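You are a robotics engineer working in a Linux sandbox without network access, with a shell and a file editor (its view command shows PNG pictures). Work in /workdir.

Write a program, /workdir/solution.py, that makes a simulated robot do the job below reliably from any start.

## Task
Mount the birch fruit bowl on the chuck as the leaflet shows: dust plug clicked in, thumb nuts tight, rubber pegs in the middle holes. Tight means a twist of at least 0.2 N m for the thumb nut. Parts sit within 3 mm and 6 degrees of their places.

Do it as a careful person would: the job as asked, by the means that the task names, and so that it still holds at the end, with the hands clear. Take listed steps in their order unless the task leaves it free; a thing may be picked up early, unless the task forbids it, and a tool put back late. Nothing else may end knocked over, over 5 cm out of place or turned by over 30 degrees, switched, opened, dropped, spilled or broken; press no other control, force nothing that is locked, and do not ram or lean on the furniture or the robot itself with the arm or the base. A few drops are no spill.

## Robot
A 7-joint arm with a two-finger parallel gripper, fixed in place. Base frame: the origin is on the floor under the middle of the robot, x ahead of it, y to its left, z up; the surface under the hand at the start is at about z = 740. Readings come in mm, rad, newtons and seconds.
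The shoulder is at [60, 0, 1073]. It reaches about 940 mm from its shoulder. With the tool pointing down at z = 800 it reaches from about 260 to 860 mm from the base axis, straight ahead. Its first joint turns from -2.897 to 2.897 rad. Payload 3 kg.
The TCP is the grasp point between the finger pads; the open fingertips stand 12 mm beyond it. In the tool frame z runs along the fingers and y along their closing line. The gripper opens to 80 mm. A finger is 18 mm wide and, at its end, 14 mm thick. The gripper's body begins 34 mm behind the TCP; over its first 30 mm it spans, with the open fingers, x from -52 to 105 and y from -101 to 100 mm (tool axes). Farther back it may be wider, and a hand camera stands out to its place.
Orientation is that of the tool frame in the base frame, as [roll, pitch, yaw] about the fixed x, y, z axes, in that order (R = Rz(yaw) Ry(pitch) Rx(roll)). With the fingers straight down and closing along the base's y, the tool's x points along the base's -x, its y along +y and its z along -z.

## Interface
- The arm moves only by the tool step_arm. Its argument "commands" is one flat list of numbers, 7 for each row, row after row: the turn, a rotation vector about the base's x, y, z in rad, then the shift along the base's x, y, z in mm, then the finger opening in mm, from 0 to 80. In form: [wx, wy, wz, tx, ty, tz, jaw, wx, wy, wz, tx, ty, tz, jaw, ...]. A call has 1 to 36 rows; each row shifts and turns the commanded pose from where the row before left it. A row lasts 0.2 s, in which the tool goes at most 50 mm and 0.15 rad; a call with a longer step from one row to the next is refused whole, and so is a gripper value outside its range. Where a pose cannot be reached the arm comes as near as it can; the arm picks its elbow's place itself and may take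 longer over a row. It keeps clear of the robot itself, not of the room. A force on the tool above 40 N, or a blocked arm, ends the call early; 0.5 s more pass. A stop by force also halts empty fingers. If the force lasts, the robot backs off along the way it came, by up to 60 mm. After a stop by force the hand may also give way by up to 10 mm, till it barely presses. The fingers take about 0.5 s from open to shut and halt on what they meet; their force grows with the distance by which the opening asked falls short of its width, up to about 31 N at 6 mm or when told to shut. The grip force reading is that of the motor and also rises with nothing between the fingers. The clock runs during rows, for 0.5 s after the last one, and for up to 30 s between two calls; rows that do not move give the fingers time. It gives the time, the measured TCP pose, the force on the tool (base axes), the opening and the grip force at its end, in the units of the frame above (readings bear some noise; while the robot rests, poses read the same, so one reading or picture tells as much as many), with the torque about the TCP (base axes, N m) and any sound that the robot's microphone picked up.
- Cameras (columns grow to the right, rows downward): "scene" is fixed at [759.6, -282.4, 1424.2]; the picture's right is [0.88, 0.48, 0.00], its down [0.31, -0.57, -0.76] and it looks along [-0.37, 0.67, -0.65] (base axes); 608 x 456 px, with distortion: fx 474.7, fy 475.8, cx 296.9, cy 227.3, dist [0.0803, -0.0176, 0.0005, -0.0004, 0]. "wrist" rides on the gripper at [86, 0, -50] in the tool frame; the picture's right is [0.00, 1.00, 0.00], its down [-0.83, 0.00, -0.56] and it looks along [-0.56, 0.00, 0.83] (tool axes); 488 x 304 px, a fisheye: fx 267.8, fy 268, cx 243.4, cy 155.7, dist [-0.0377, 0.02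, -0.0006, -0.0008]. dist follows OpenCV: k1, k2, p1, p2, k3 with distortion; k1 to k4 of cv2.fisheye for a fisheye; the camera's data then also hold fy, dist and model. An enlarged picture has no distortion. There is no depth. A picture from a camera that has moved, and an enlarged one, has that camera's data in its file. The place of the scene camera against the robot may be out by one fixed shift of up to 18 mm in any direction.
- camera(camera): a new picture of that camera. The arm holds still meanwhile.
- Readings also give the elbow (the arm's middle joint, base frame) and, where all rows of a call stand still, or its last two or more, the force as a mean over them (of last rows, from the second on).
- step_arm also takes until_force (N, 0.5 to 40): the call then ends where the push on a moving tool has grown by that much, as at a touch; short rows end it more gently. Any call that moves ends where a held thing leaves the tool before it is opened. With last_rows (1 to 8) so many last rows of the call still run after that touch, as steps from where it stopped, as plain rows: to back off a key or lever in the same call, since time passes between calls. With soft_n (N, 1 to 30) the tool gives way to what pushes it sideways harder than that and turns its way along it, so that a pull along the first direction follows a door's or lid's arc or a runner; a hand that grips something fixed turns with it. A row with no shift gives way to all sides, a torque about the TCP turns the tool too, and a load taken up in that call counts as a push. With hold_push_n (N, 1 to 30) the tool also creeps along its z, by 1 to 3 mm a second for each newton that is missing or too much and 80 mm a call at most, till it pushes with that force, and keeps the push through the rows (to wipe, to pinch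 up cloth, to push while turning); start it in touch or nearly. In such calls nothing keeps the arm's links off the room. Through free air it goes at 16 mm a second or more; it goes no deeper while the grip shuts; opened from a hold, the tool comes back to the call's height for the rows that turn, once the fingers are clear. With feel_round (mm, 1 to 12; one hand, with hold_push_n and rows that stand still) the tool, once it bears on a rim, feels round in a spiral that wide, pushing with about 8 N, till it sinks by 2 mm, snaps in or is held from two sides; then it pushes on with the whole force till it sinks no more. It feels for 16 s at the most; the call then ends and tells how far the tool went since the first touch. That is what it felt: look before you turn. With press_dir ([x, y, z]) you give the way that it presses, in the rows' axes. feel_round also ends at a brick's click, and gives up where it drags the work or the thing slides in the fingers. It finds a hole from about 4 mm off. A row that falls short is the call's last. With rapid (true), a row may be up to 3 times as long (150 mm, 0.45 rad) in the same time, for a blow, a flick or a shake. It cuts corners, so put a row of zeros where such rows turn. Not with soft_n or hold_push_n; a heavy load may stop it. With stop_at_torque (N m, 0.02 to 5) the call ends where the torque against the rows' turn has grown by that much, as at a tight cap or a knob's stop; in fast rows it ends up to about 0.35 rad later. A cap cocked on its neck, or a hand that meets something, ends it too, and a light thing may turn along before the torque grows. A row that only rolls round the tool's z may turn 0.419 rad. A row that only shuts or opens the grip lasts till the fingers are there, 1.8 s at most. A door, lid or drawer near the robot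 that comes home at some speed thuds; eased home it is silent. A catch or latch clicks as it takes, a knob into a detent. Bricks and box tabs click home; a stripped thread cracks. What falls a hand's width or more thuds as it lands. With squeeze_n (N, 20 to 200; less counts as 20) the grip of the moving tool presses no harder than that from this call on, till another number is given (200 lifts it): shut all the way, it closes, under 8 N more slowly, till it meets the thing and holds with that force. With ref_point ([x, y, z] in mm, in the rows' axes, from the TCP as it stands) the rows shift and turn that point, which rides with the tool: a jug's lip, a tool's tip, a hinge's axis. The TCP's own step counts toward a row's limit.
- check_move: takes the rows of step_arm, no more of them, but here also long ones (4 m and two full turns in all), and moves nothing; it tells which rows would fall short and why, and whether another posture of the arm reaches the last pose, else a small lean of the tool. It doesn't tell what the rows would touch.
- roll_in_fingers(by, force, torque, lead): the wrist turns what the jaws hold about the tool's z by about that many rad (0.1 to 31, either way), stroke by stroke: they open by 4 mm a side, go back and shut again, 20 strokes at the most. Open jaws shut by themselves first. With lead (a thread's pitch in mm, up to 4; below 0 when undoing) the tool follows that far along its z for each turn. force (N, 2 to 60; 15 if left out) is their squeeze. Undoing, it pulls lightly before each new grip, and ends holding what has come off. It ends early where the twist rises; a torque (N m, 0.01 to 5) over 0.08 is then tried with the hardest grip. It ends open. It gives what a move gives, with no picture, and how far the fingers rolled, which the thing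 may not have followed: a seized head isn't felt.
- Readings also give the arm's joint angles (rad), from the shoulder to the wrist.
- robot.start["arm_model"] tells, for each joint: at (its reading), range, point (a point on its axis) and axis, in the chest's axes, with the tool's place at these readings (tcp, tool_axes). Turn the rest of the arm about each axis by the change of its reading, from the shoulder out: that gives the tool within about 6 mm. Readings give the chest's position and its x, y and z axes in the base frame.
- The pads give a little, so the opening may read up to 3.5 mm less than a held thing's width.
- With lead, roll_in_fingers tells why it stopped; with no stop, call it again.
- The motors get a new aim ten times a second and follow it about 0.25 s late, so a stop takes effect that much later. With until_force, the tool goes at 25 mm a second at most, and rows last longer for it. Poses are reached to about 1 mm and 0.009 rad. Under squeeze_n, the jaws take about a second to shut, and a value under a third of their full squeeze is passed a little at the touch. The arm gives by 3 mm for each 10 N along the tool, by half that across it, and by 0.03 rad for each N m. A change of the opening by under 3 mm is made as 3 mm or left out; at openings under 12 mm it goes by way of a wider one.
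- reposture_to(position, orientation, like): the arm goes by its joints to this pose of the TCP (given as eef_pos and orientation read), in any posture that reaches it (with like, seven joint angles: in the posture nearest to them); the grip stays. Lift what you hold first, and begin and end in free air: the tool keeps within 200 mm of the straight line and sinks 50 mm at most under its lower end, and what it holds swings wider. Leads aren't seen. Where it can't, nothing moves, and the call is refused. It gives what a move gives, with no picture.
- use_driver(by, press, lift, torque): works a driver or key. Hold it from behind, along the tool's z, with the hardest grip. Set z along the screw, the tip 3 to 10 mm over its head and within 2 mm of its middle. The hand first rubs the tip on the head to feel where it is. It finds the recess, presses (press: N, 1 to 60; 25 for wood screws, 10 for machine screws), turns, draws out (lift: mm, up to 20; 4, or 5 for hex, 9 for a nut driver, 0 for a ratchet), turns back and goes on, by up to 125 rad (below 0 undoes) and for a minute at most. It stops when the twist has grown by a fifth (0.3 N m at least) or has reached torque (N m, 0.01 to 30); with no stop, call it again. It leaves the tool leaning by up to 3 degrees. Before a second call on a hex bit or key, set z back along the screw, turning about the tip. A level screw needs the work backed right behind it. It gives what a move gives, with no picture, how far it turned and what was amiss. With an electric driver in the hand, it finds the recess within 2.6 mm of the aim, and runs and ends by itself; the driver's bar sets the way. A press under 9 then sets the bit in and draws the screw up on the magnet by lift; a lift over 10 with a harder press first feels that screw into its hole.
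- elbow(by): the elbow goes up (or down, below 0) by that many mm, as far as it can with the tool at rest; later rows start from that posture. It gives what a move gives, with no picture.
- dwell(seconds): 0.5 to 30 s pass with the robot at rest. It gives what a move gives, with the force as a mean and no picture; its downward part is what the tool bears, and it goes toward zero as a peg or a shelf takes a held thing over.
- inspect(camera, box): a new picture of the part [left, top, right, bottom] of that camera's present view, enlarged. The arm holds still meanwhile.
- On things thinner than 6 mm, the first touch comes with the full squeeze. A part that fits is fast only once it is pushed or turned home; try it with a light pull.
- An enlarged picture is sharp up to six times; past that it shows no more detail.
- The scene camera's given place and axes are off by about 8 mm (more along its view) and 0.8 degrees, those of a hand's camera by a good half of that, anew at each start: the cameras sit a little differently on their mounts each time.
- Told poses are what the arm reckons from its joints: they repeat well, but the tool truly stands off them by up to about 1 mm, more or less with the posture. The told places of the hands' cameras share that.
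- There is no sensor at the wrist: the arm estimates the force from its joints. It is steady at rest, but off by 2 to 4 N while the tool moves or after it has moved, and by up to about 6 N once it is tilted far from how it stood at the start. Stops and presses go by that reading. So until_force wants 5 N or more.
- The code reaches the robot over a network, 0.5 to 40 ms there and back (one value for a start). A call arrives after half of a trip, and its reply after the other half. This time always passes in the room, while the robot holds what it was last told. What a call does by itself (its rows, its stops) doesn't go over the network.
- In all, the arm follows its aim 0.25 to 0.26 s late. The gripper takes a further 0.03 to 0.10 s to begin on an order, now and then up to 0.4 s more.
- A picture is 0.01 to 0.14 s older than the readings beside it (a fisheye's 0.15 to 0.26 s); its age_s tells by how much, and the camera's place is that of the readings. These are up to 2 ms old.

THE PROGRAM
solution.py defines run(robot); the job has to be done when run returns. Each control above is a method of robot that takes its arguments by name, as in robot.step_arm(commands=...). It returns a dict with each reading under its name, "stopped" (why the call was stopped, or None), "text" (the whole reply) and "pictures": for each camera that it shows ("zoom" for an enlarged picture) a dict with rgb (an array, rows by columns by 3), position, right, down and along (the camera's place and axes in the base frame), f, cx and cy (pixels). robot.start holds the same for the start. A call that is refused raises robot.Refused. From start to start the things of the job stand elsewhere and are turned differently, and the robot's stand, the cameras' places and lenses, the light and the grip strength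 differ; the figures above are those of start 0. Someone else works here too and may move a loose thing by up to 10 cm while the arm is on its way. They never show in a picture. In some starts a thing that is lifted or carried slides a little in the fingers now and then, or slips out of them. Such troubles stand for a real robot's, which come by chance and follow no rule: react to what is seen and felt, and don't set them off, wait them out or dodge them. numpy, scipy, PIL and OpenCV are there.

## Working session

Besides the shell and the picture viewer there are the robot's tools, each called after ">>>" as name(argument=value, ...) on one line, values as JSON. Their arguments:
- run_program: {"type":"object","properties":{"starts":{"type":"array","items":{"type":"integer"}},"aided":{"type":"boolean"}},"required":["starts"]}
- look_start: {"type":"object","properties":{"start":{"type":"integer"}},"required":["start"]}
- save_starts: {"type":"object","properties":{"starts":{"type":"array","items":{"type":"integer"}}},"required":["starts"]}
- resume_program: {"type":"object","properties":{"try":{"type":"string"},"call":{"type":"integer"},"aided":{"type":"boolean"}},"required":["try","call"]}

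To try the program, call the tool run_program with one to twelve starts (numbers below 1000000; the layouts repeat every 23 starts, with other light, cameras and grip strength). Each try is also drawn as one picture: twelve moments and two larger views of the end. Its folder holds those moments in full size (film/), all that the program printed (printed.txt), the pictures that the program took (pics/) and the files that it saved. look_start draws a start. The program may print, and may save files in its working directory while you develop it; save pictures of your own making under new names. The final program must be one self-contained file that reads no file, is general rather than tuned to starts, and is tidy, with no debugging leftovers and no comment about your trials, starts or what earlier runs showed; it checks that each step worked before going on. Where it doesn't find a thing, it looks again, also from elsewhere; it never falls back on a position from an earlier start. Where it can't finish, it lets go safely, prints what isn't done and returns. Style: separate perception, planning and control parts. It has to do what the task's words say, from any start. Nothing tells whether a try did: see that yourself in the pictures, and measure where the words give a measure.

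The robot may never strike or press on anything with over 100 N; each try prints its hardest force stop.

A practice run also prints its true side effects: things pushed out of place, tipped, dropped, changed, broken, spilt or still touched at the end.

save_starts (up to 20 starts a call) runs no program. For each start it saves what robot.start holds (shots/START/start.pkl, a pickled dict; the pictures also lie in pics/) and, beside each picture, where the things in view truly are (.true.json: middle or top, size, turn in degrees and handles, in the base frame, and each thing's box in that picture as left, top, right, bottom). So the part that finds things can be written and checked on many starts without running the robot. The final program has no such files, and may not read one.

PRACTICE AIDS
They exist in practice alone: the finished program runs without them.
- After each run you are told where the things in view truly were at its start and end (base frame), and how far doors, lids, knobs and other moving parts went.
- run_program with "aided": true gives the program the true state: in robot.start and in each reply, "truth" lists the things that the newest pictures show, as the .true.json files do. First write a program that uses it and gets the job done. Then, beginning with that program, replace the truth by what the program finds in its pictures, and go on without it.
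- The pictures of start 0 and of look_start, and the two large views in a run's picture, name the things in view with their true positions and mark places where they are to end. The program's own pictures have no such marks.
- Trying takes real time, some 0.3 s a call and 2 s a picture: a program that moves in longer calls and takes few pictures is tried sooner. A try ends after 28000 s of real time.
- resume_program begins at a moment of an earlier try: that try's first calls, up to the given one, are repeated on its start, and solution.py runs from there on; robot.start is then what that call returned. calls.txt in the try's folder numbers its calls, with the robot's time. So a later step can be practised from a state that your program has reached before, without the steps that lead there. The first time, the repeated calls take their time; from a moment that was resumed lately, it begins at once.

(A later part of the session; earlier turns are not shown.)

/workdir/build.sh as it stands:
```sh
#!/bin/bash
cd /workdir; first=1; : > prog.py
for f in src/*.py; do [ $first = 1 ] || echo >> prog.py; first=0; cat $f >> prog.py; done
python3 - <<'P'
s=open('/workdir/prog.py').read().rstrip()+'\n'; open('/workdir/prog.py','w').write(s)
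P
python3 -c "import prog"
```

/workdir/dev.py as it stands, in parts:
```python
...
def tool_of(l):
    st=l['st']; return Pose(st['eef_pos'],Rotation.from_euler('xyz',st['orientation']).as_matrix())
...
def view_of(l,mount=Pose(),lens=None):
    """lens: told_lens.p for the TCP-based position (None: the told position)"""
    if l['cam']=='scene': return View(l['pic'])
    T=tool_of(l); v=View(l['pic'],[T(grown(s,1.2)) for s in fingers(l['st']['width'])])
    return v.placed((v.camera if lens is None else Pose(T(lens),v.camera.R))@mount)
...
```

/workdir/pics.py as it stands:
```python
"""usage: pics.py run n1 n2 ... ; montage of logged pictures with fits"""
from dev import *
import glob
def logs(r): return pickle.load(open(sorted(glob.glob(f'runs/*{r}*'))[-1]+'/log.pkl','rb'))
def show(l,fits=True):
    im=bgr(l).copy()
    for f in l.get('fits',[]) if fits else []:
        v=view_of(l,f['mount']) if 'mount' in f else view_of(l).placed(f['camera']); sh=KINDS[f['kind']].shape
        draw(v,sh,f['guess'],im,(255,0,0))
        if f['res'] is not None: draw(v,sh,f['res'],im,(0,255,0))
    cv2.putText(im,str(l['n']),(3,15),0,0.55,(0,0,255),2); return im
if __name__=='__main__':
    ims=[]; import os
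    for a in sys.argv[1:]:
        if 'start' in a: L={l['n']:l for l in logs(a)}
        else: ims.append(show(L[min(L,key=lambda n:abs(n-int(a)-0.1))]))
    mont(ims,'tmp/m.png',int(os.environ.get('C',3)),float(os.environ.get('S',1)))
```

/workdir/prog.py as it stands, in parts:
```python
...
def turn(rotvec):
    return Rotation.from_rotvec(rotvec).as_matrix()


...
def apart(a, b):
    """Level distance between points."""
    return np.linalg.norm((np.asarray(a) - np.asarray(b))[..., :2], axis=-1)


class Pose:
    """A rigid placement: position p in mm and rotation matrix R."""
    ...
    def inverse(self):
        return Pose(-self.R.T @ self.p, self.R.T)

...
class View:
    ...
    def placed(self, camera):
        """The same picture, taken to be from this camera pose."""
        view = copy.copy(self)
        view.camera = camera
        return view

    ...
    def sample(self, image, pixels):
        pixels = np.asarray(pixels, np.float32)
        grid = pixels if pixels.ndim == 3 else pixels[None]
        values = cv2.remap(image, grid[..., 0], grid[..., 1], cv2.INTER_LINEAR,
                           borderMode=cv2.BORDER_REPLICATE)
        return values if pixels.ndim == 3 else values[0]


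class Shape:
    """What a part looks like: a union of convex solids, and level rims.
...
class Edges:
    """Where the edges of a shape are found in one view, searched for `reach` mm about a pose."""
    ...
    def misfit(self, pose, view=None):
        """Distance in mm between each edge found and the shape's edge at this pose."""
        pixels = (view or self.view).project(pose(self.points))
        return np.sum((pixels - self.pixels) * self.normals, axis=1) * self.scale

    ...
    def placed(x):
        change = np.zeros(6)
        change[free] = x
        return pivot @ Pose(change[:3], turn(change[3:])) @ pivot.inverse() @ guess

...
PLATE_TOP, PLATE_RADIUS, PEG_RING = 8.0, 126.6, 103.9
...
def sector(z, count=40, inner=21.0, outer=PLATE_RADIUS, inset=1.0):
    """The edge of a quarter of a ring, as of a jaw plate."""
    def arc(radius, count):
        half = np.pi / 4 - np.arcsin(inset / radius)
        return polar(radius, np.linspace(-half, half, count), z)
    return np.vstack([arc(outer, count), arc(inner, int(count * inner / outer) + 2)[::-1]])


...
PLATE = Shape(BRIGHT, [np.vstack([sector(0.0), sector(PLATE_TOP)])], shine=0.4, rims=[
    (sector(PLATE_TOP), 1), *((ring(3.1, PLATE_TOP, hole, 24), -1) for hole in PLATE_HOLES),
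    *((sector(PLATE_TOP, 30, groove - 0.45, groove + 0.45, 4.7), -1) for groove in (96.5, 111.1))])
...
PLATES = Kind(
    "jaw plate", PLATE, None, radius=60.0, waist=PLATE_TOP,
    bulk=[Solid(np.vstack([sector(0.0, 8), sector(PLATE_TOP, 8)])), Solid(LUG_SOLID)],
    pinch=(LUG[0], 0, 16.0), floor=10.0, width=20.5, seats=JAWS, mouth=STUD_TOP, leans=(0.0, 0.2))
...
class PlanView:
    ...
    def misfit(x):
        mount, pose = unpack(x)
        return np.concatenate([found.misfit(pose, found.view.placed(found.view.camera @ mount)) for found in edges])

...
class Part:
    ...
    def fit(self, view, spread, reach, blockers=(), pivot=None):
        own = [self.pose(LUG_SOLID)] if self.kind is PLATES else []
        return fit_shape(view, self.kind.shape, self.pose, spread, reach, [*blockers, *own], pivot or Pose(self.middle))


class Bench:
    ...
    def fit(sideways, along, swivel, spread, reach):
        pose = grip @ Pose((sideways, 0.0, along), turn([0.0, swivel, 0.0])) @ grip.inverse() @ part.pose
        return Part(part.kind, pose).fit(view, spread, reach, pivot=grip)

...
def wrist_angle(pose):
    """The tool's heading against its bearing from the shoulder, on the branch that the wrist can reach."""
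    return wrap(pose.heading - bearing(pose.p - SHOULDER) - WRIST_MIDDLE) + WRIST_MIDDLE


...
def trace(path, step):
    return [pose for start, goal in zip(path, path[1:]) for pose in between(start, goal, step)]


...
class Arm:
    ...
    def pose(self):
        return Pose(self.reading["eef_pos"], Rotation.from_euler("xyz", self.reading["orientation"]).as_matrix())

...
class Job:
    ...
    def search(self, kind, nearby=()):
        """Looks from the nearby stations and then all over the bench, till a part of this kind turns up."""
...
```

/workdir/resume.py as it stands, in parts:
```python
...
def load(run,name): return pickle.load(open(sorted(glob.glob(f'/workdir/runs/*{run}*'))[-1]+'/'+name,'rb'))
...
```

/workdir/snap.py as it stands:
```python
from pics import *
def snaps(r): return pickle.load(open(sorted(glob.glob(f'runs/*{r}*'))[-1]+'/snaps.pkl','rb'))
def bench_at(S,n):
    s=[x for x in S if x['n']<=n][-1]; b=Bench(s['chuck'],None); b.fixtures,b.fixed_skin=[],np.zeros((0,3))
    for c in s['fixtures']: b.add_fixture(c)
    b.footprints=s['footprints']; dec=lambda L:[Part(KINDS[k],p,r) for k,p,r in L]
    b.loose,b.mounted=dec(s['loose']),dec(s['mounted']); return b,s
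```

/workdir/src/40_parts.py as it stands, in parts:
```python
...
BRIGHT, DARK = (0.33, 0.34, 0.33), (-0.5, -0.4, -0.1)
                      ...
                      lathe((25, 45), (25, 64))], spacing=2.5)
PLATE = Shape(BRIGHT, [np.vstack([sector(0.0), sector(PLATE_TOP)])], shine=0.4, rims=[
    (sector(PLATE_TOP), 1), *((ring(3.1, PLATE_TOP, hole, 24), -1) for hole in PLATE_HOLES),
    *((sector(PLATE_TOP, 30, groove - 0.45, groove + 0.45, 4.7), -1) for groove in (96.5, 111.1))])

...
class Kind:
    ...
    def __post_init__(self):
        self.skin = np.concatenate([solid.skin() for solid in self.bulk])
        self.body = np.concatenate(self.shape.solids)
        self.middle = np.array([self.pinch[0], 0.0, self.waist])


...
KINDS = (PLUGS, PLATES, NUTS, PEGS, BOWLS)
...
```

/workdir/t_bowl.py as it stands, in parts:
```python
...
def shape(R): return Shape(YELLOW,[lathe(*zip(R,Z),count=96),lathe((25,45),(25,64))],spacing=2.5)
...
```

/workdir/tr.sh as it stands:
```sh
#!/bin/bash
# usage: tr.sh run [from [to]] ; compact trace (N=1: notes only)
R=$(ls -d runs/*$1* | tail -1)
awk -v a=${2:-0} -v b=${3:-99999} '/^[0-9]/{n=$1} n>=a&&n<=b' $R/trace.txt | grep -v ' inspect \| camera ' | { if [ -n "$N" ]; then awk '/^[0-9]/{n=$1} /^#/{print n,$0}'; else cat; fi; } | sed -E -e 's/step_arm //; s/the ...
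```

```bash
cd /workdir
python3 - <<'P'
from pics import *
L=logs('032_start75'); last=None
for l in L:
    q=np.array(l['st']['joint angles']); T=tool_of(l)
    if (l['n']<125 or 340<l['n']<362) and (last is None or abs(q-last).max()>0.25): print(l['n'],'d %.0f z %.0f w %.1f tilt %.2f'%(apart(T.p,SHOULDER),T.p[2],wrist_angle(T),np.pi-T.lean),q)
    last=q
P
grep -n "40 N\|above\|blocked\|elbow" runs/032_start75/trace.txt | cut -c1-100,150-330 | head -12
```

```text
1 d 419 z 1054 w -0.4 tilt 0.00 [ 0.39 -0.37  0.01  2.51  0.01  1.    0.4 ]
3 d 440 z 1055 w -0.0 tilt 0.30 [ 0.25 -0.13 -0.21  2.21 -0.02  1.35  0.02]
5 d 401 z 1042 w -0.3 tilt 0.30 [ 0.22 -0.55  0.01  2.78 -0.16  0.64  0.46]
7 d 401 z 1042 w -0.0 tilt 0.30 [ 0.21 -0.57 -0.19  2.79 -0.18  0.62  0.13]
9 d 401 z 1042 w 0.3 tilt 0.30 [ 0.23 -0.59 -0.41  2.78 -0.21  0.64 -0.19]
11 d 434 z 1055 w -0.0 tilt 0.30 [ 0.33 -0.15 -0.27  2.23 -0.04  1.36  0.03]
13 d 445 z 1055 w -0.9 tilt 0.30 [ 0.26 -0.18 -0.25  2.29  0.19  1.23  0.8 ]
15 d 446 z 1056 w 0.9 tilt 0.30 [ 0.34 -0.18 -0.24  2.28 -0.28  1.25 -0.72]
17 d 469 z 1055 w 1.9 tilt 0.30 [ 0.43 -0.25 -0.34  2.4  -0.46  0.98 -1.48]
20 d 457 z 928 w -1.4 tilt 0.00 [ 0.19 -0.04 -0.11  2.53 -0.01  0.64  1.46]
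22 d 478 z 927 w -0.9 tilt 0.45 [ 0.07  0.18 -0.19  2.21  0.37  1.12  0.53]
24 d 500 z 923 w -0.0 tilt 0.55 [ 0.17  0.37 -0.14  1.93  0.04  1.4  -0.03]
26 d 410 z 918 w -0.0 tilt 0.30 [ 0.14 -0.19 -0.12  2.87 -0.11  0.16  0.08]
28 d 462 z 929 w 1.6 tilt 0.00 [ 0.45 -0.03 -0.45  2.51 -0.02  0.65 -1.59]
30 d 462 z 926 w 1.5 tilt 0.45 [ 0.54  0.04 -0.32  2.44 -0.59  0.84 -0.95]
34 d 439 z 928 w 2.9 tilt 0.40 [ 0.46 -0.14 -0.54  2.77 -0.87  0.15 -2.19]
38 d 491 z 926 w 3.1 tilt 0.10 [ 0.85  0.14 -0.81  2.34  0.14  0.81 -3.2 ]
43 d 379 z 1052 w 0.0 tilt 0.30 [ 0.25 -0.33 -0.33  2.41 -0.1   1.34  0.09]
66 d 380 z 1053 w 0.0 tilt 0.30 [-0.55 -0.3  -0.06  2.4  -0.02  1.34  0.01]
69 d 270 z 818 w -0.0 tilt 0.15 [-0.23 -0.09  0.29  3.02  0.1   0.36 -0.04]
73 d 214 z 981 w 0.0 tilt 0.20 [-0.89 -1.39  0.95  2.96  0.79  1.64 -0.77]
78 d 300 z 819 w 0.3 tilt 0.00 [-1.46 -0.1   1.32  3.    0.53  0.19 -0.66]
85 d 460 z 857 w -0.0 tilt 0.00 [-2.15 -0.26  2.26  2.52  0.42  0.5  -0.26]
102 d 341 z 820 w 0.3 tilt 0.00 [-2.09 -0.07  2.16  2.89  0.29  0.22 -0.48]
112 d 395 z 820 w 0.2 tilt 0.00 [-1.35  0.19  0.69  2.72 -0.42  0.3   0.14]
116 d 406 z 820 w 1.9 tilt 0.00 [-1.08  0.22  0.69  2.68 -0.45  0.32 -1.54]
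343 d 331 z 820 w 0.2 tilt 0.00 [-1.43  0.02  0.74  2.93 -0.05  0.19 -0.12]
350 d 432 z 884 w 0.7 tilt 0.00 [-1.14  0.04  1.11  2.62 -0.06  0.5  -0.63]
355 d 434 z 915 w 0.7 tilt 0.00 [-1.09 -0.14  1.1   2.61  0.22  0.61 -0.83]
32:32 elbow {'by': 150} -> t 46.0 [497.9, 23.4, 928.2] [-3.136, -0.402, -0.201] F [-1.8, 0.4, 0.1] Tof reach, approached as far as the arm can: row 1']
36:36 elbow {'by': 150} -> t 49.7 [550.5, 19.7, 926.2] [3.141, 0.096, -0.007] F [-1.1, 1.0, -1.0] T f reach, approached as far as the arm can: row 1']
41:41 elbow {'by': 150} -> t 65.1 [437.3, -40.8, 1052.4] [-3.136, -0.298, 3.037] F [-0.3, 1.6, -0.1] of reach, approached as far as the arm can: row 1']
83:64 elbow {'by': 150} -> t 80.1 [371.7, -216.7, 1052.6] [-3.14, -0.302, 2.537] F [1.3, 0.8, 0.7] Treach, approached as far as the arm can: row 1']
95:71 elbow {'by': 150} -> t 91.7 [273.7, 3.1, 980.8] [-3.138, -0.201, -3.117] F [1.1, 1.0, 0.8] T [reach, approached as far as the arm can: row 1']
102:76 elbow {'by': 150} -> t 98.3 [345.7, -89.9, 819.3] [-3.137, 0.0, -3.14] F [-0.7, -0.4, -0.4] T reach, approached as far as the arm can: row 1']
111:83 elbow {'by': 150} -> t 111.5 [519.7, 20.3, 856.9] [3.141, 0.002, -3.14] F [-0.8, 0.9, -0.5] Tf reach, approached as far as the arm can: row 1']
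127:93 elbow {'by': 150} -> t 128.3 [519.8, 20.9, 878.9] [-3.14, 0.003, 3.14] F [-1.7, 0.0, 0.6] T [reach, approached as far as the arm can: row 1']
137:100 elbow {'by': 150} -> t 146.9 [401.4, -5.8, 820.0] [3.142, 0.002, -2.88] F [-0.4, 1.1, 0.2] Tof reach, approached as far as the arm can: row 1']
146:107 elbow {'by': 150} -> t 159.1 [394.4, -210.0, 795.5] [-3.141, -0.002, 2.749] F [0.9, -0.1, -0ut of reach, approached as far as the arm can: row 1']
156:114 elbow {'by': 150} -> t 176.9 [448.6, -117.7, 819.6] [3.141, 0.004, -1.571] F [-2.0, 0.7, -0.out of reach, approached as far as the arm can: row 1']
174:127 elbow {'by': 150} -> t 202.9 [555.7, 198.9, 814.7] [3.14, 0.0, 1.854] F [0.0, 0.1, -0.3] T [reach, approached as far as the arm can: row 1']
```

```bash
cd /workdir && W=230 ./tr.sh 032_start75 66 78 | cut -c1-200;  grep "stopped in" runs/032_start75/trace.txt | grep -v "as was asked\|torque" | cut -c1-60,170-400 | head -5
```

```text
# SIGHT thumb nut True [ 317.19 -205.61 759.03] 0.0 0.83/1.00x1
# MAP mount [ 5.5 -1.66 -1.61] [ -3. -13. 3.] chuck [519.65 20.4 820.74] 0.789 missing [0,0,0,0,0] fixtures 15
# NEXT dust plug [321. 7. 758.] 0.0 
68 15r d=[-41.6,224.3,-234.0] j=43 -> t 85.5 [330.2,8.5,818.5] F [-1.3,1.5,1.7] w 43.0 0.1 
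# SIGHT dust plug False [321.01 7.49 758.41] 0.0 0.00/1.00x15
# PRINT Trouble: a dust plug is no longer where it was seen.
70 10r d=[-56.7,-4.4,161.9] j=43 -> t 90.9 [273.7,3.2,980.8] F [1.1,0.9,0.7] w 43.0 0.0 
71 elbow {'by': 150} -> t 91.7 [273.7,3.1,980.8] F [1.1,1.0,0.8] w 43.0 0.0 ['out of reach,approached as far as the arm can: row 1']
72 1r d=[0.0,0.0,0.0] j=43 -> t 92.5 [273.7,3.1,980.8] F [1.1,1.0,0.8] w 43.0 0.1 
# SIGHT dust plug True [345.94 -90.3 758.52] 0.0 0.98/1.00x1
# NEXT dust plug [346. -90. 759.] 0.0 
75 12r d=[72.2,-93.4,-161.3] j=43 -> t 96.3 [345.8,-90.0,819.4] F [-0.2,0.9,0.8] w 43.0 0.1 
76 elbow {'by': 150} -> t 98.3 [345.7,-89.9,819.3] F [-0.7,-0.4,-0.4] w 43.0 0.1 ['out of reach,approached as far as the arm can: row 1']
77 1r d=[0.0,0.0,0.0] j=43 -> t 99.0 [345.8,-89.9,819.3] F [-0.6,-0.4,-0.4] w 43.0 0.0 
# SIGHT dust plug True [345.65 -90.18 759. ] 0.0 1.00/1.00x1
# PLAN c2 pitch 0.00 w 0.3 -> 0.00 w -0.0 lean 0.00 out 0 to [520. 20. 839.]
88 step_arm 3r d=[0.0, 0.0, 0.0] j=0 {'hold_push_n': 10, 'fe] T [-0.07, -0.16, -0.02] w 26.6 43.1 q7 -0.346 ['mean force: [0.38, 0.8, 6.78]', 'the tool went since the first touch: [1.9, -0.9, -5.3]', 'stopped in row 3: it sank and bears again, or is held from two sides; the commanded pose i
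175 step_arm 3r d=[0.0, 0.0, 0.0] j=0 {'hold_push_n': 10, 'f4, -1.5] T [0.11, -0.22, 0.04] w 21.7 43.1 q7 -0.836 ['mean force: [-1.7, -0.27, 6.18]', 'the tool went since the first touch: [-0.3, 0.5, -7.6]', 'stopped in row 3: it sank and bears again, or is held from two sides; the commanded
240 step_arm 3r d=[0.0, 0.0, 0.0] j=0 {'hold_push_n': 10, 'f3] T [-0.17, -0.02, 0.01] w 24.8 43.2 q7 0.108 ['mean force: [-1.78, 0.29, 7.06]', 'the tool went since the first touch: [2.1, 0.3, -8.0]', 'stopped in row 3: it sank and bears again, or is held from two sides; the commanded pose i
406 step_arm 3r d=[0.0, 0.0, 0.0] j=0 {'hold_push_n': 10, 'f2.8] T [-0.19, -0.1, -0.01] w 15.7 44.0 q7 -0.089 ['mean force: [0.71, 2.28, 9.13]', 'the tool went since the first touch: [-0.1, 0.1, 0.0]', 'stopped in row 3: it sank and bears again, or is held from two sides; the commanded pose
419 step_arm 3r d=[0.0, 0.0, 0.0] j=0 {'hold_push_n': 10, 'f3, 1.3] T [0.08, -0.28, -0.05] w 15.7 42.6 q7 -0.255 ['mean force: [0.07, 1.19, 8.09]', 'the tool went since the first touch: [0.2, 0.4, 0.0]', 'stopped in row 3: it sank and bears again, or is held from two sides; the commanded po
```

```bash
cd /workdir && grep "stopped in" runs/032_start75/trace.txt | grep -v "as was asked\|torque\|it sank" | cut -c1-75,120-420 | head -3; N=$(grep "stopped in" runs/032_start75/trace.txt | grep -v "as was asked\|torque\|it sank" | head -1 | cut -d' ' -f1); W=160 ./tr.sh 032_start75 $((N-5)) $((N+6))
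```

```text
487 step_arm 3r d=[0.0, 0.0, 0.0] j=0 {'hold_push_n': 10, 'feel_round': 3, 60.5, 843.5] [-3.14, 0.002, -2.756] F [0.5, 1.3, 0.9] T [-0.21, -0.25, 0.0] w 15.7 42.1 q7 -0.215 ['mean force: [1.07, 2.12, 5.14]', 'the tool went since the first touch: [0.0, 0.7, -6.5]', 'stops so far: 1, the hardest at 40 N', 'stopped in row 3: the force on the tool passed its limit at 40 N (the 
482 3r d=[-0.1,0.2,12.0] j=0 -> t 950.8 [445.4,-410.8,780.8] F [-0.4,1.8,-2.3] w 15.7 42.3 
483 18r d=[-21.9,470.6,84.9] j=0 -> t 955.0 [423.9,60.5,865.4] F [-0.8,-0.7,-0.6] w 15.7 42.1 
# HELD rubber peg 1.00/0.39x2 [-0.44 -0.14 -0.35] [-0. 0. 0.]
# CHUCK 0.77/0.48x1 [1.02 0.32 0.41] -5
485 4r d=[0.2,-0.4,-10.6] j=0 -> t 956.4 [424.3,59.5,855.1] F [-0.3,0.8,0.7] w 15.7 42.7 
486 9r d=[-0.2,0.6,-12.8] j=0 {'until_force': 7.0} -> t 958.2 [424.8,59.8,850.0] F [1.5,1.0,0.7] w 15.7 42.3 ["stopped in row 6: FORCE"]
# LOWER short 6.2
487 3r d=[0.0,0.0,0.0] j=0 {'hold_push_n': 10,'feel_round': 3,'press_dir': [0,0,-1]} -> t 960.5 [425.0,60.5,843.5] F [0.5,1.3,0.9] w 15.7 42.1 ['mean force: [1.
# INSERT rubber peg short -0.3
488 2r d=[0.0,0.0,0.0] j=25 -> t 961.7 [425.0,60.5,843.5] F [-0.3,1.1,0.5] w 24.8 0.1 ['mean force: [-0.14,1.12,0.38]','stops so far: 1,the hardest at 40 N']
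489 5r d=[-0.1,0.0,55.0] j=25 -> t 963.2 [424.5,61.0,898.6] F [-0.5,0.7,-2.3] w 24.8 0.0 ['mean force: [-0.98,0.88,-1.89]','stops so far: 1,the hardest at 40 N'
# CHUCK 0.92/0.58x1 [1.01 0.77 0.41] -4
# PLACED rubber peg 1.00/1.00x3 [ 0.46 0.37 -0.93] lean 10 top 0.53
# NEXT rubber peg [ 446. -366. 763.] 0.0 
491 17r d=[21.6,-426.6,-75.0] j=32 -> t 967.9 [446.4,-366.7,823.8] F [-1.3,2.1,-0.3] w 31.8 0.0 ['mean force: [-1.16,1.98,-0.55]','stops so far: 1,the hardest a
# SIGHT rubber peg True [ 445.99 -364.63 762.64] 0.0 1.00/1.00x1
# PLAN c0 pitch 0.00 w 0.5 -> 0.00 w 0.2 lean 0.00 out 0 to [424. -20. 844.]
493 8r d=[-0.4,2.1,-55.2] j=32 {'until_force': 7.0} -> t 971.5 [446.1,-364.5,767.6] F [0.0,1.2,0.9] w 31.8 0.0 ['mean force: [0.09,1.07,0.87]','stops so far: 1,
```

```bash
cd /workdir && python3 - <<'P'
from pics import *
F=[];T=[]
for R in sorted(glob.glob('runs/03[12]_*')):
    tr=open(R+'/trace.txt').read().split('\n'); n=0
    for l in tr:
        if l[:1].isdigit(): n=int(l.split()[0])
        if l.startswith('# SIGHT'):
            import re
            s=float(re.search(r'(\d\.\d\d)/',l)[1]); (T if 'True' in l else F).append((s,R[-2:],n,l[8:]))
for x in sorted(F)[::-1][:12]: print(x)
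seen=set()
for x in sorted(T):
    k=(x[1],x[3][:6])
    if k not in seen and len(seen)<10: seen.add(k); print(x)
P
```

```text
(0.66, '71', 65, 'rubber peg False [186.89 157.03 763.08] 0.0 0.66/0.43x15')
(0.64, '80', 68, 'rubber peg False [186.73 157.51 762.64] 0.0 0.64/0.45x15')
(0.64, '80', 43, 'jaw plate False [197.23 846.01 754.64] 0.0 0.64/0.71x14')
(0.63, '78', 68, 'rubber peg False [447.95 124.9  763.33] 0.0 0.63/1.00x15')
(0.63, '75', 53, 'thumb nut False [ 317.65 -206.6   759.24] 0.0 0.63/1.00x15')
(0.62, '78', 70, 'rubber peg False [669.95 -97.1  763.33] 0.0 0.62/1.00x15')
(0.62, '78', 69, 'rubber peg False [228.95 342.4  763.33] 0.0 0.62/1.00x15')
(0.62, '78', 45, 'jaw plate False [327.95 792.4  755.33] 0.0 0.62/0.72x14')
(0.61, '78', 61, 'rubber peg False [179.45 201.4  763.33] 0.0 0.61/1.00x15')
(0.61, '76', 58, 'rubber peg False [179.54 201.21 762.63] 0.0 0.61/1.00x15')
(0.6, '76', 66, 'rubber peg False [512.54 430.71 762.63] 0.0 0.60/0.39x15')
(0.6, '74', 60, 'rubber peg False [180.56 199.33 763.14] 0.0 0.60/1.00x15')
(0.64, '72', 188, 'jaw plate True [488.78 452.55 836.39] 0.0 0.64/0.98x14')
(0.65, '74', 169, 'jaw plate True [281.56 724.99 755.96] 0.0 0.65/0.91x14')
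(0.65, '77', 151, 'jaw plate True [250.63 416.   755.49] 0.0 0.65/0.96x14')
(0.65, '78', 160, 'jaw plate True [451.41 647.37 755.57] 0.0 0.65/0.95x14')
(0.67, '75', 47, 'jaw plate True [692.83 403.7  753.78] 0.0 0.67/0.99x14')
(0.7, '76', 167, 'jaw plate True [420.12 677.63 754.49] 0.0 0.70/0.91x14')
(0.7, '80', 150, 'jaw plate True [170.98 424.78 754.97] 0.0 0.70/0.95x14')
(0.73, '69', 40, 'jaw plate True [245.2  810.82 753.06] 0.0 0.73/0.99x14')
(0.74, '73', 55, 'thumb nut True [ 376.86 -271.81  758.76] 0.0 0.74/1.00x15')
(0.74, '75', 52, 'thumb nut True [ 386.98 -126.01  759.06] 0.0 0.74/1.00x15')
```

```bash
cd /workdir && C=4 S=0.75 python3 pics.py 032_start71 65 032_start78 68 70 45 032_start76 58 032_start75 53 47 032_start72 188 173 032_start74 169 032_start77 151 032_start78 160
```

```text
(no output)
```

View /workdir/tmp/m.png

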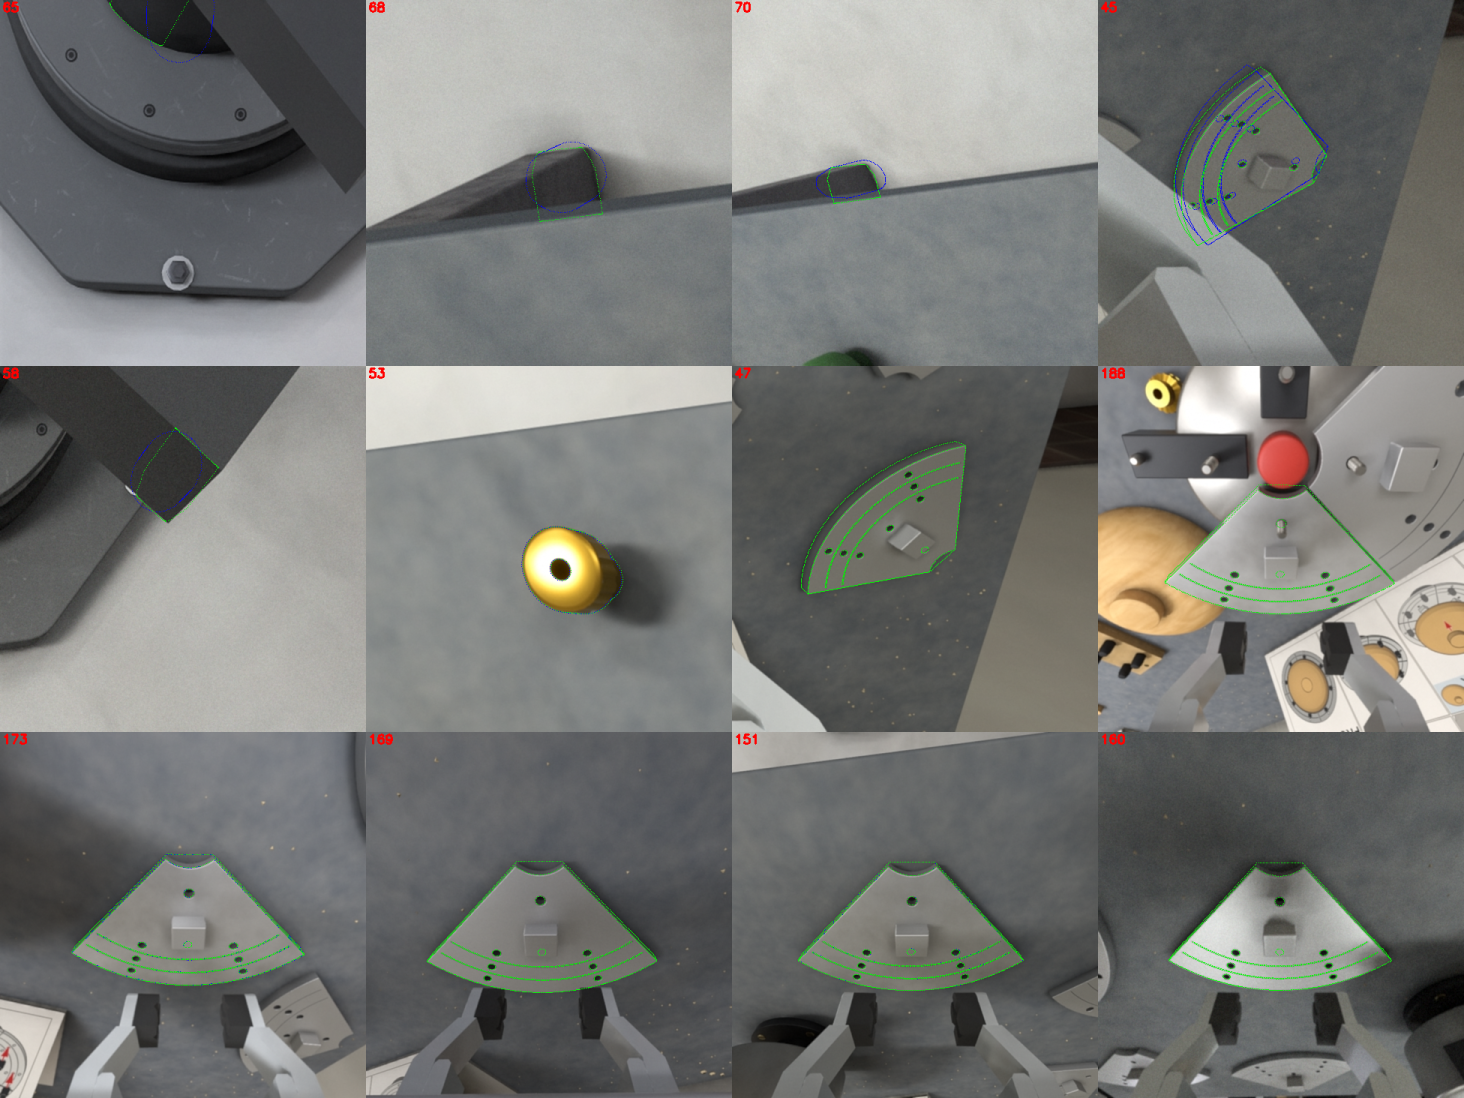

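```bash
cd /workdir && cat > t_ps.py <<'P'
from pics import *
names=['sil','top']+['hole']*8+['g1','g2']
for r,ns in (('032_start72',[173,188]),('032_start74',[169]),('032_start77',[151]),('032_start78',[160]),('032_start75',[47]),('032_start73',[105,111])):
    L={l['n']:l for l in logs(r)}
    for n in ns:
        f=L[n]['fits'][0]; v=view_of(L[n]).placed(f['camera']); o={}
        shapes=[Shape(BRIGHT,PLATE.solids,shine=0.4)]+[Shape(BRIGHT,rims=[x],shine=0.4) for x in PLATE.rims]
        for nm,sh in zip(names,shapes):
            e=Edges(v,sh,f['res'],0.6,[f['res'](LUG_SOLID)]); m=e.misfit(f['res']); a=o.setdefault(nm,[0,0,0,[]]); a[0]+=e.expected; a[1]+=len(m); a[2]+=(abs(m)<np.maximum(.35,.9*e.scale)).sum(); a[3]+=list(m)
        print(r[-2:],n,'mm/px %.2f'%np.median(e.scale),' '.join(f"{k}:{a[0]} {a[1]/a[0]:.2f} {a[2]/a[0]:.2f} m{np.median(a[3]):+.2f} |" for k,a in o.items()))
P
python3 t_ps.py
```

```text
72 173 mm/px 0.60 sil:452 0.72 0.46 m+0.00 | top:439 1.00 1.00 m-0.02 | hole:133 1.00 1.00 m-0.14 | g1:286 1.00 0.49 m+0.63 | g2:332 1.00 0.50 m+0.54 |
72 188 mm/px 0.60 sil:452 0.77 0.46 m+0.18 | top:439 0.96 0.94 m-0.03 | hole:133 0.99 0.89 m-0.15 | g1:286 1.00 0.49 m+0.57 | g2:332 1.00 0.51 m+0.47 |
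74 169 mm/px 0.60 sil:390 0.72 0.38 m+0.30 | top:377 1.00 0.99 m-0.02 | hole:119 1.00 1.00 m-0.07 | g1:286 1.00 0.53 m+0.44 | g2:332 1.00 0.52 m+0.44 |
77 151 mm/px 0.62 sil:425 0.87 0.42 m+0.70 | top:412 1.00 1.00 m-0.02 | hole:133 1.00 1.00 m-0.06 | g1:286 1.00 0.49 m+0.57 | g2:332 1.00 0.51 m+0.46 |
78 160 mm/px 0.63 sil:423 0.91 0.41 m+0.99 | top:410 1.00 0.99 m-0.02 | hole:133 1.00 0.99 m-0.19 | g1:286 1.00 0.51 m+0.35 | g2:332 1.00 0.52 m+0.43 |
75 47 mm/px 0.66 sil:452 0.76 0.48 m+0.03 | top:439 1.00 1.00 m-0.04 | hole:138 0.99 0.99 m-0.10 | g1:286 1.00 0.50 m+0.06 | g2:332 1.00 0.49 m+0.74 |
73 105 mm/px 0.62 sil:420 0.92 0.91 m+0.01 | top:407 1.00 1.00 m-0.02 | hole:130 1.00 0.99 m+0.04 | g1:286 1.00 0.85 m+0.36 | g2:332 1.00 0.67 m+0.42 |
73 111 mm/px 0.59 sil:436 0.95 0.94 m+0.00 | top:439 1.00 1.00 m+0.01 | hole:152 1.00 1.00 m+0.20 | g1:286 1.00 0.99 m+0.18 | g2:332 1.00 0.99 m+0.15 |
```

```bash
cd /workdir && cat > t_ps2.py <<'P'
from pics import *
import prog,os,random
if not os.path.exists('tmp/ps2.pkl'):
    D=[]
    for R in sorted(glob.glob('runs/03[12]_*')):
        for l in logs(R[5:]):
            if l['n']>260: break
            for f in l.get('fits',[]):
                if f['kind']==1 and f['res'] is not None and l['truth'] is not None:
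                    tr=[t for t in l['truth'] if 'plate' in t['name']]; c=f['res']([70.7,0,10]); d=min([np.linalg.norm(c-t['centre']) for t in tr],default=999)
                    l2=dict(l); l2.pop('fits'); l2.pop('truth'); D.append((R[-2:],l2,f,d))
    random.seed(0); F=[x for x in D if x[3]>30]; D=[x for x in D if x[3]<=30]+random.sample(F,70); pickle.dump(D,open('tmp/ps2.pkl','wb'))
D=pickle.load(open('tmp/ps2.pkl','rb')); sil=list(PLATE.solids); base=PLATE.rims[:9]
for name,S,w in (('now',1,.45),('w.7',1,.7),('nosil .45',0,.45),('nosil .7',0,.7),('nosil .8',0,.8)):
    PLATE.solids=sil if S else []; PLATE.rims=base+[(sector(PLATE_TOP,30,g-w,g+w,4.7),-1) for g in (96.5,111.1)]; o={}
    for R,l,f,d in D:
        v=view_of(l).placed(f['camera']); p=Part(PLATES,f['res']); fit=p.fit(v,[3,3,2,0.01,0.01,0.03],2.0)
        o.setdefault(f['what'] if d<=30 else 'false',[]).append(fit.support*(fit.shown>0.25))
    print(name,' | '.join(f"{k} n{len(a)} {np.percentile(a,[50,90,100] if k=='false' else [0,3,10,50])}" for k,a in o.items()))
P
python3 t_ps2.py
```

```text
now sight n106 [0.   0.12 0.64 0.85] | held n41 [0.54 0.57 0.6  0.71] | placed n40 [0.59 0.62 0.67 0.87] | false n70 [0.09 0.22 0.67]
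w.7 sight n106 [0.   0.12 0.72 0.89] | held n41 [0.54 0.59 0.71 0.82] | placed n40 [0.76 0.78 0.8  0.89] | false n70 [0.09 0.22 0.84]
nosil .45 sight n106 [0.   0.11 0.71 0.94] | held n41 [0.52 0.59 0.61 0.77] | placed n40 [0.67 0.68 0.7  0.94] | false n70 [0.08 0.18 0.74]
nosil .7 sight n106 [0.   0.1  0.79 0.99] | held n41 [0.54 0.61 0.79 0.9 ] | placed n40 [0.83 0.85 0.91 0.96] | false n70 [0.08 0.18 0.99]
nosil .8 sight n106 [0.   0.1  0.74 0.97] | held n41 [0.56 0.65 0.79 0.9 ] | placed n40 [0.81 0.85 0.92 0.97] | false n70 [0.08 0.18 0.99]
```

```bash
cd /workdir && cat > t_ps3.py <<'P'
from pics import *
D=pickle.load(open('tmp/ps2.pkl','rb')); sil=list(PLATE.solids); base=PLATE.rims[:9]
for name,S,w in (('now',1,.45),('w.7',1,.7),('nosil .7',0,.7)):
    PLATE.solids=sil if S else []; PLATE.rims=base+[(sector(PLATE_TOP,30,g-w,g+w,4.7),-1) for g in (96.5,111.1)]; ok=[]; sup=[]; rng=np.random.default_rng(0)
    for R,l,f,d in D:
        if f['what']!='sight' or not f['ok']: continue
        v=view_of(l).placed(f['camera'])
        for k in range(3):
            c=Pose(f['res'](PLATES.middle)); g=c@Pose(np.r_[rng.normal(0,3.5,2),0],turn(UP*rng.normal(0,0.05)))@c.inverse()@f['res']
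            fit=Part(PLATES,g).fit(v,[9,9,2,0,0,0.15],9.0); e=np.abs(fit.pose(PLATES.body)-f['res'](PLATES.body))[:,:2].max(); ok.append(e<1.5); sup.append(fit.support)
    ok,sup=np.array(ok),np.array(sup); print(name,len(ok),ok.mean(),'good',np.percentile(sup[ok],[0,5,50]),'bad',np.sort(sup[~ok])[::-1][:8])
P
python3 t_ps3.py
```

```text
now 300 0.9866666666666667 good [0.63 0.65 0.87] bad [0.14 0.11 0.1  0.09]
w.7 300 0.9366666666666666 good [0.6  0.75 0.9 ] bad [0.85 0.84 0.84 0.84 0.84 0.83 0.79 0.79]
nosil .7 300 0.94 good [0.61 0.8  0.99] bad [0.92 0.91 0.91 0.84 0.84 0.84 0.83 0.83]
```

```bash
cd /workdir && cat > t_ps4.py <<'P'
from pics import *
D=pickle.load(open('tmp/ps2.pkl','rb')); sil=list(PLATE.solids); base=PLATE.rims[:9]
def fitall(S,w,what):
    PLATE.solids=sil if S else []; PLATE.rims=base+([(sector(PLATE_TOP,30,g-w,g+w,4.7),-1) for g in (96.5,111.1)] if w else []); o=[]
    for R,l,f,d in D:
        if f['what']!=what or not f.get('ok',True) or d>30 or (what=='sight' and tool_of(l).p[2]>950): continue
        v=view_of(l).placed(f['camera']); T=tool_of(l)
        fit=Part(PLATES,f['res']).fit(v,[9,9,2,0,0,0.15] if what=='sight' else [3,3,3,0.1,0.1,0.03],2.0); o.append(np.r_[T.inverse()(fit.pose([[38,0,0],[64.8,0,16]])).ravel(),fit.support])
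    return np.array(o)
for what in ('sight','held','placed'):
    ref=fitall(0,0,what)
    for name,S,w in (('now',1,.45),('w.7',1,.7),('nosil .7',0,.7)):
        a=fitall(S,w,what); d=(a-ref)[:,:3]; print(what,name,len(d),'mean',d.mean(0),'sd',d.std(0),'max',abs(d).max(0),'ref support',np.percentile(ref[:,6],[0,10,50]))
P
python3 t_ps4.py
```

```text
sight now 49 mean [-0.05  0.    0.05] sd [0.12 0.09 0.11] max [0.8  0.63 0.77] ref support [0.97 0.99 1.  ]
sight w.7 49 mean [-0.12  0.    0.04] sd [0.17 0.09 0.15] max [0.87 0.54 0.73] ref support [0.97 0.99 1.  ]
sight nosil .7 49 mean [-0.07 -0.   -0.03] sd [0.14 0.04 0.14] max [0.45 0.13 0.33] ref support [0.97 0.99 1.  ]
held now 41 mean [-0.19 -0.    0.18] sd [0.32 0.2  0.27] max [1.65 0.92 1.05] ref support [0.68 0.72 0.86]
held w.7 41 mean [-0.16 -0.01  0.06] sd [0.3  0.21 0.23] max [1.59 0.93 0.88] ref support [0.68 0.72 0.86]
held nosil .7 41 mean [-0.02 -0.03 -0.08] sd [0.21 0.17 0.2 ] max [1.03 1.   0.57] ref support [0.68 0.72 0.86]
placed now 40 mean [-0.05  0.01  0.07] sd [0.11 0.04 0.22] max [0.35 0.08 0.61] ref support [0.82 0.87 0.95]
placed w.7 40 mean [-0.02  0.01 -0.16] sd [0.18 0.05 0.36] max [0.49 0.12 0.81] ref support [0.82 0.87 0.95]
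placed nosil .7 40 mean [ 0.01  0.01 -0.21] sd [0.18 0.04 0.37] max [0.47 0.12 0.77] ref support [0.82 0.87 0.95]
```

```bash
cd /workdir && python3 - <<'P'
import re
s=open('src/40_parts.py').read()
s=s.replace("""PLATE = Shape(BRIGHT, [np.vstack([sector(0.0), sector(PLATE_TOP)])], shine=0.4, rims=[""","""PLATE = Shape(BRIGHT, shine=0.4, rims=[""").replace("groove - 0.45, groove + 0.45","groove - 0.7, groove + 0.7")
s=s.replace("self.body = np.concatenate(self.shape.solids)","self.body = np.concatenate(self.shape.solids or [solid.corners for solid in self.bulk])")
open('src/40_parts.py','w').write(s)
P
./build.sh; cat > t_fs.py <<'P'
from snap import *
names=['plug','plate','nut','peg','bowl']; o={}
for R in sorted(glob.glob('runs/03[12]_*')):
    S=snaps(R[5:]); b,s=bench_at(S,S[0]['n']); true=list(b.loose); b.loose=[]
    for l in logs(R[5:]):
        if l['n']>S[0]['n']: break
        for f in l.get('fits',[]):
            k=KINDS[f['kind']]; v=view_of(l).placed(f['camera']); p=Part(k,f['guess'])
            fit=p.fit(v,[9,9,k.radius/30,0,0,0.15*(k is PLATES)],9.0); q=Part(k,fit.pose)
            real=any(t.kind is k and np.linalg.norm(t.middle-q.middle)<(12 if k.radius<20 else 30) for t in true)
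            o.setdefault((names[f['kind']],real),[]).append((round(fit.support*(fit.shown>0.25),2),R[-2:],l['n']))
for k,a in sorted(o.items()): print(k,len(a),sorted(a,reverse=not k[1])[:6])
P
python3 t_fs.py
```

```text
('bowl', False) 1 [(0.03, '76', 38)]
('bowl', True) 12 [(0.85, '78', 42), (0.91, '70', 54), (0.91, '71', 44), (0.93, '75', 44), (0.96, '69', 38), (0.96, '73', 38)]
('nut', True) 50 [(0.63, '75', 53), (0.74, '73', 55), (0.74, '75', 52), (0.75, '78', 57), (0.76, '74', 53), (0.77, '73', 54)]
('peg', False) 108 [(0.45, '69', 68), (0.42, '79', 86), (0.41, '69', 65), (0.4, '78', 67), (0.39, '80', 62), (0.39, '74', 78)]
('peg', True) 97 [(0.75, '78', 66), (0.96, '72', 63), (0.99, '78', 60), (1.0, '69', 56), (1.0, '69', 57), (1.0, '69', 58)]
('plate', False) 328 [(0.26, '72', 79), (0.24, '76', 81), (0.24, '71', 84), (0.23, '76', 77), (0.22, '76', 79), (0.21, '76', 115)]
('plate', True) 53 [(0.07, '77', 70), (0.07, '77', 107), (0.11, '78', 116), (0.61, '80', 72), (0.62, '70', 83), (0.78, '76', 125)]
('plug', True) 12 [(0.94, '78', 55), (0.96, '75', 49), (0.98, '73', 51), (1.0, '69', 51), (1.0, '70', 67), (1.0, '71', 57)]
```

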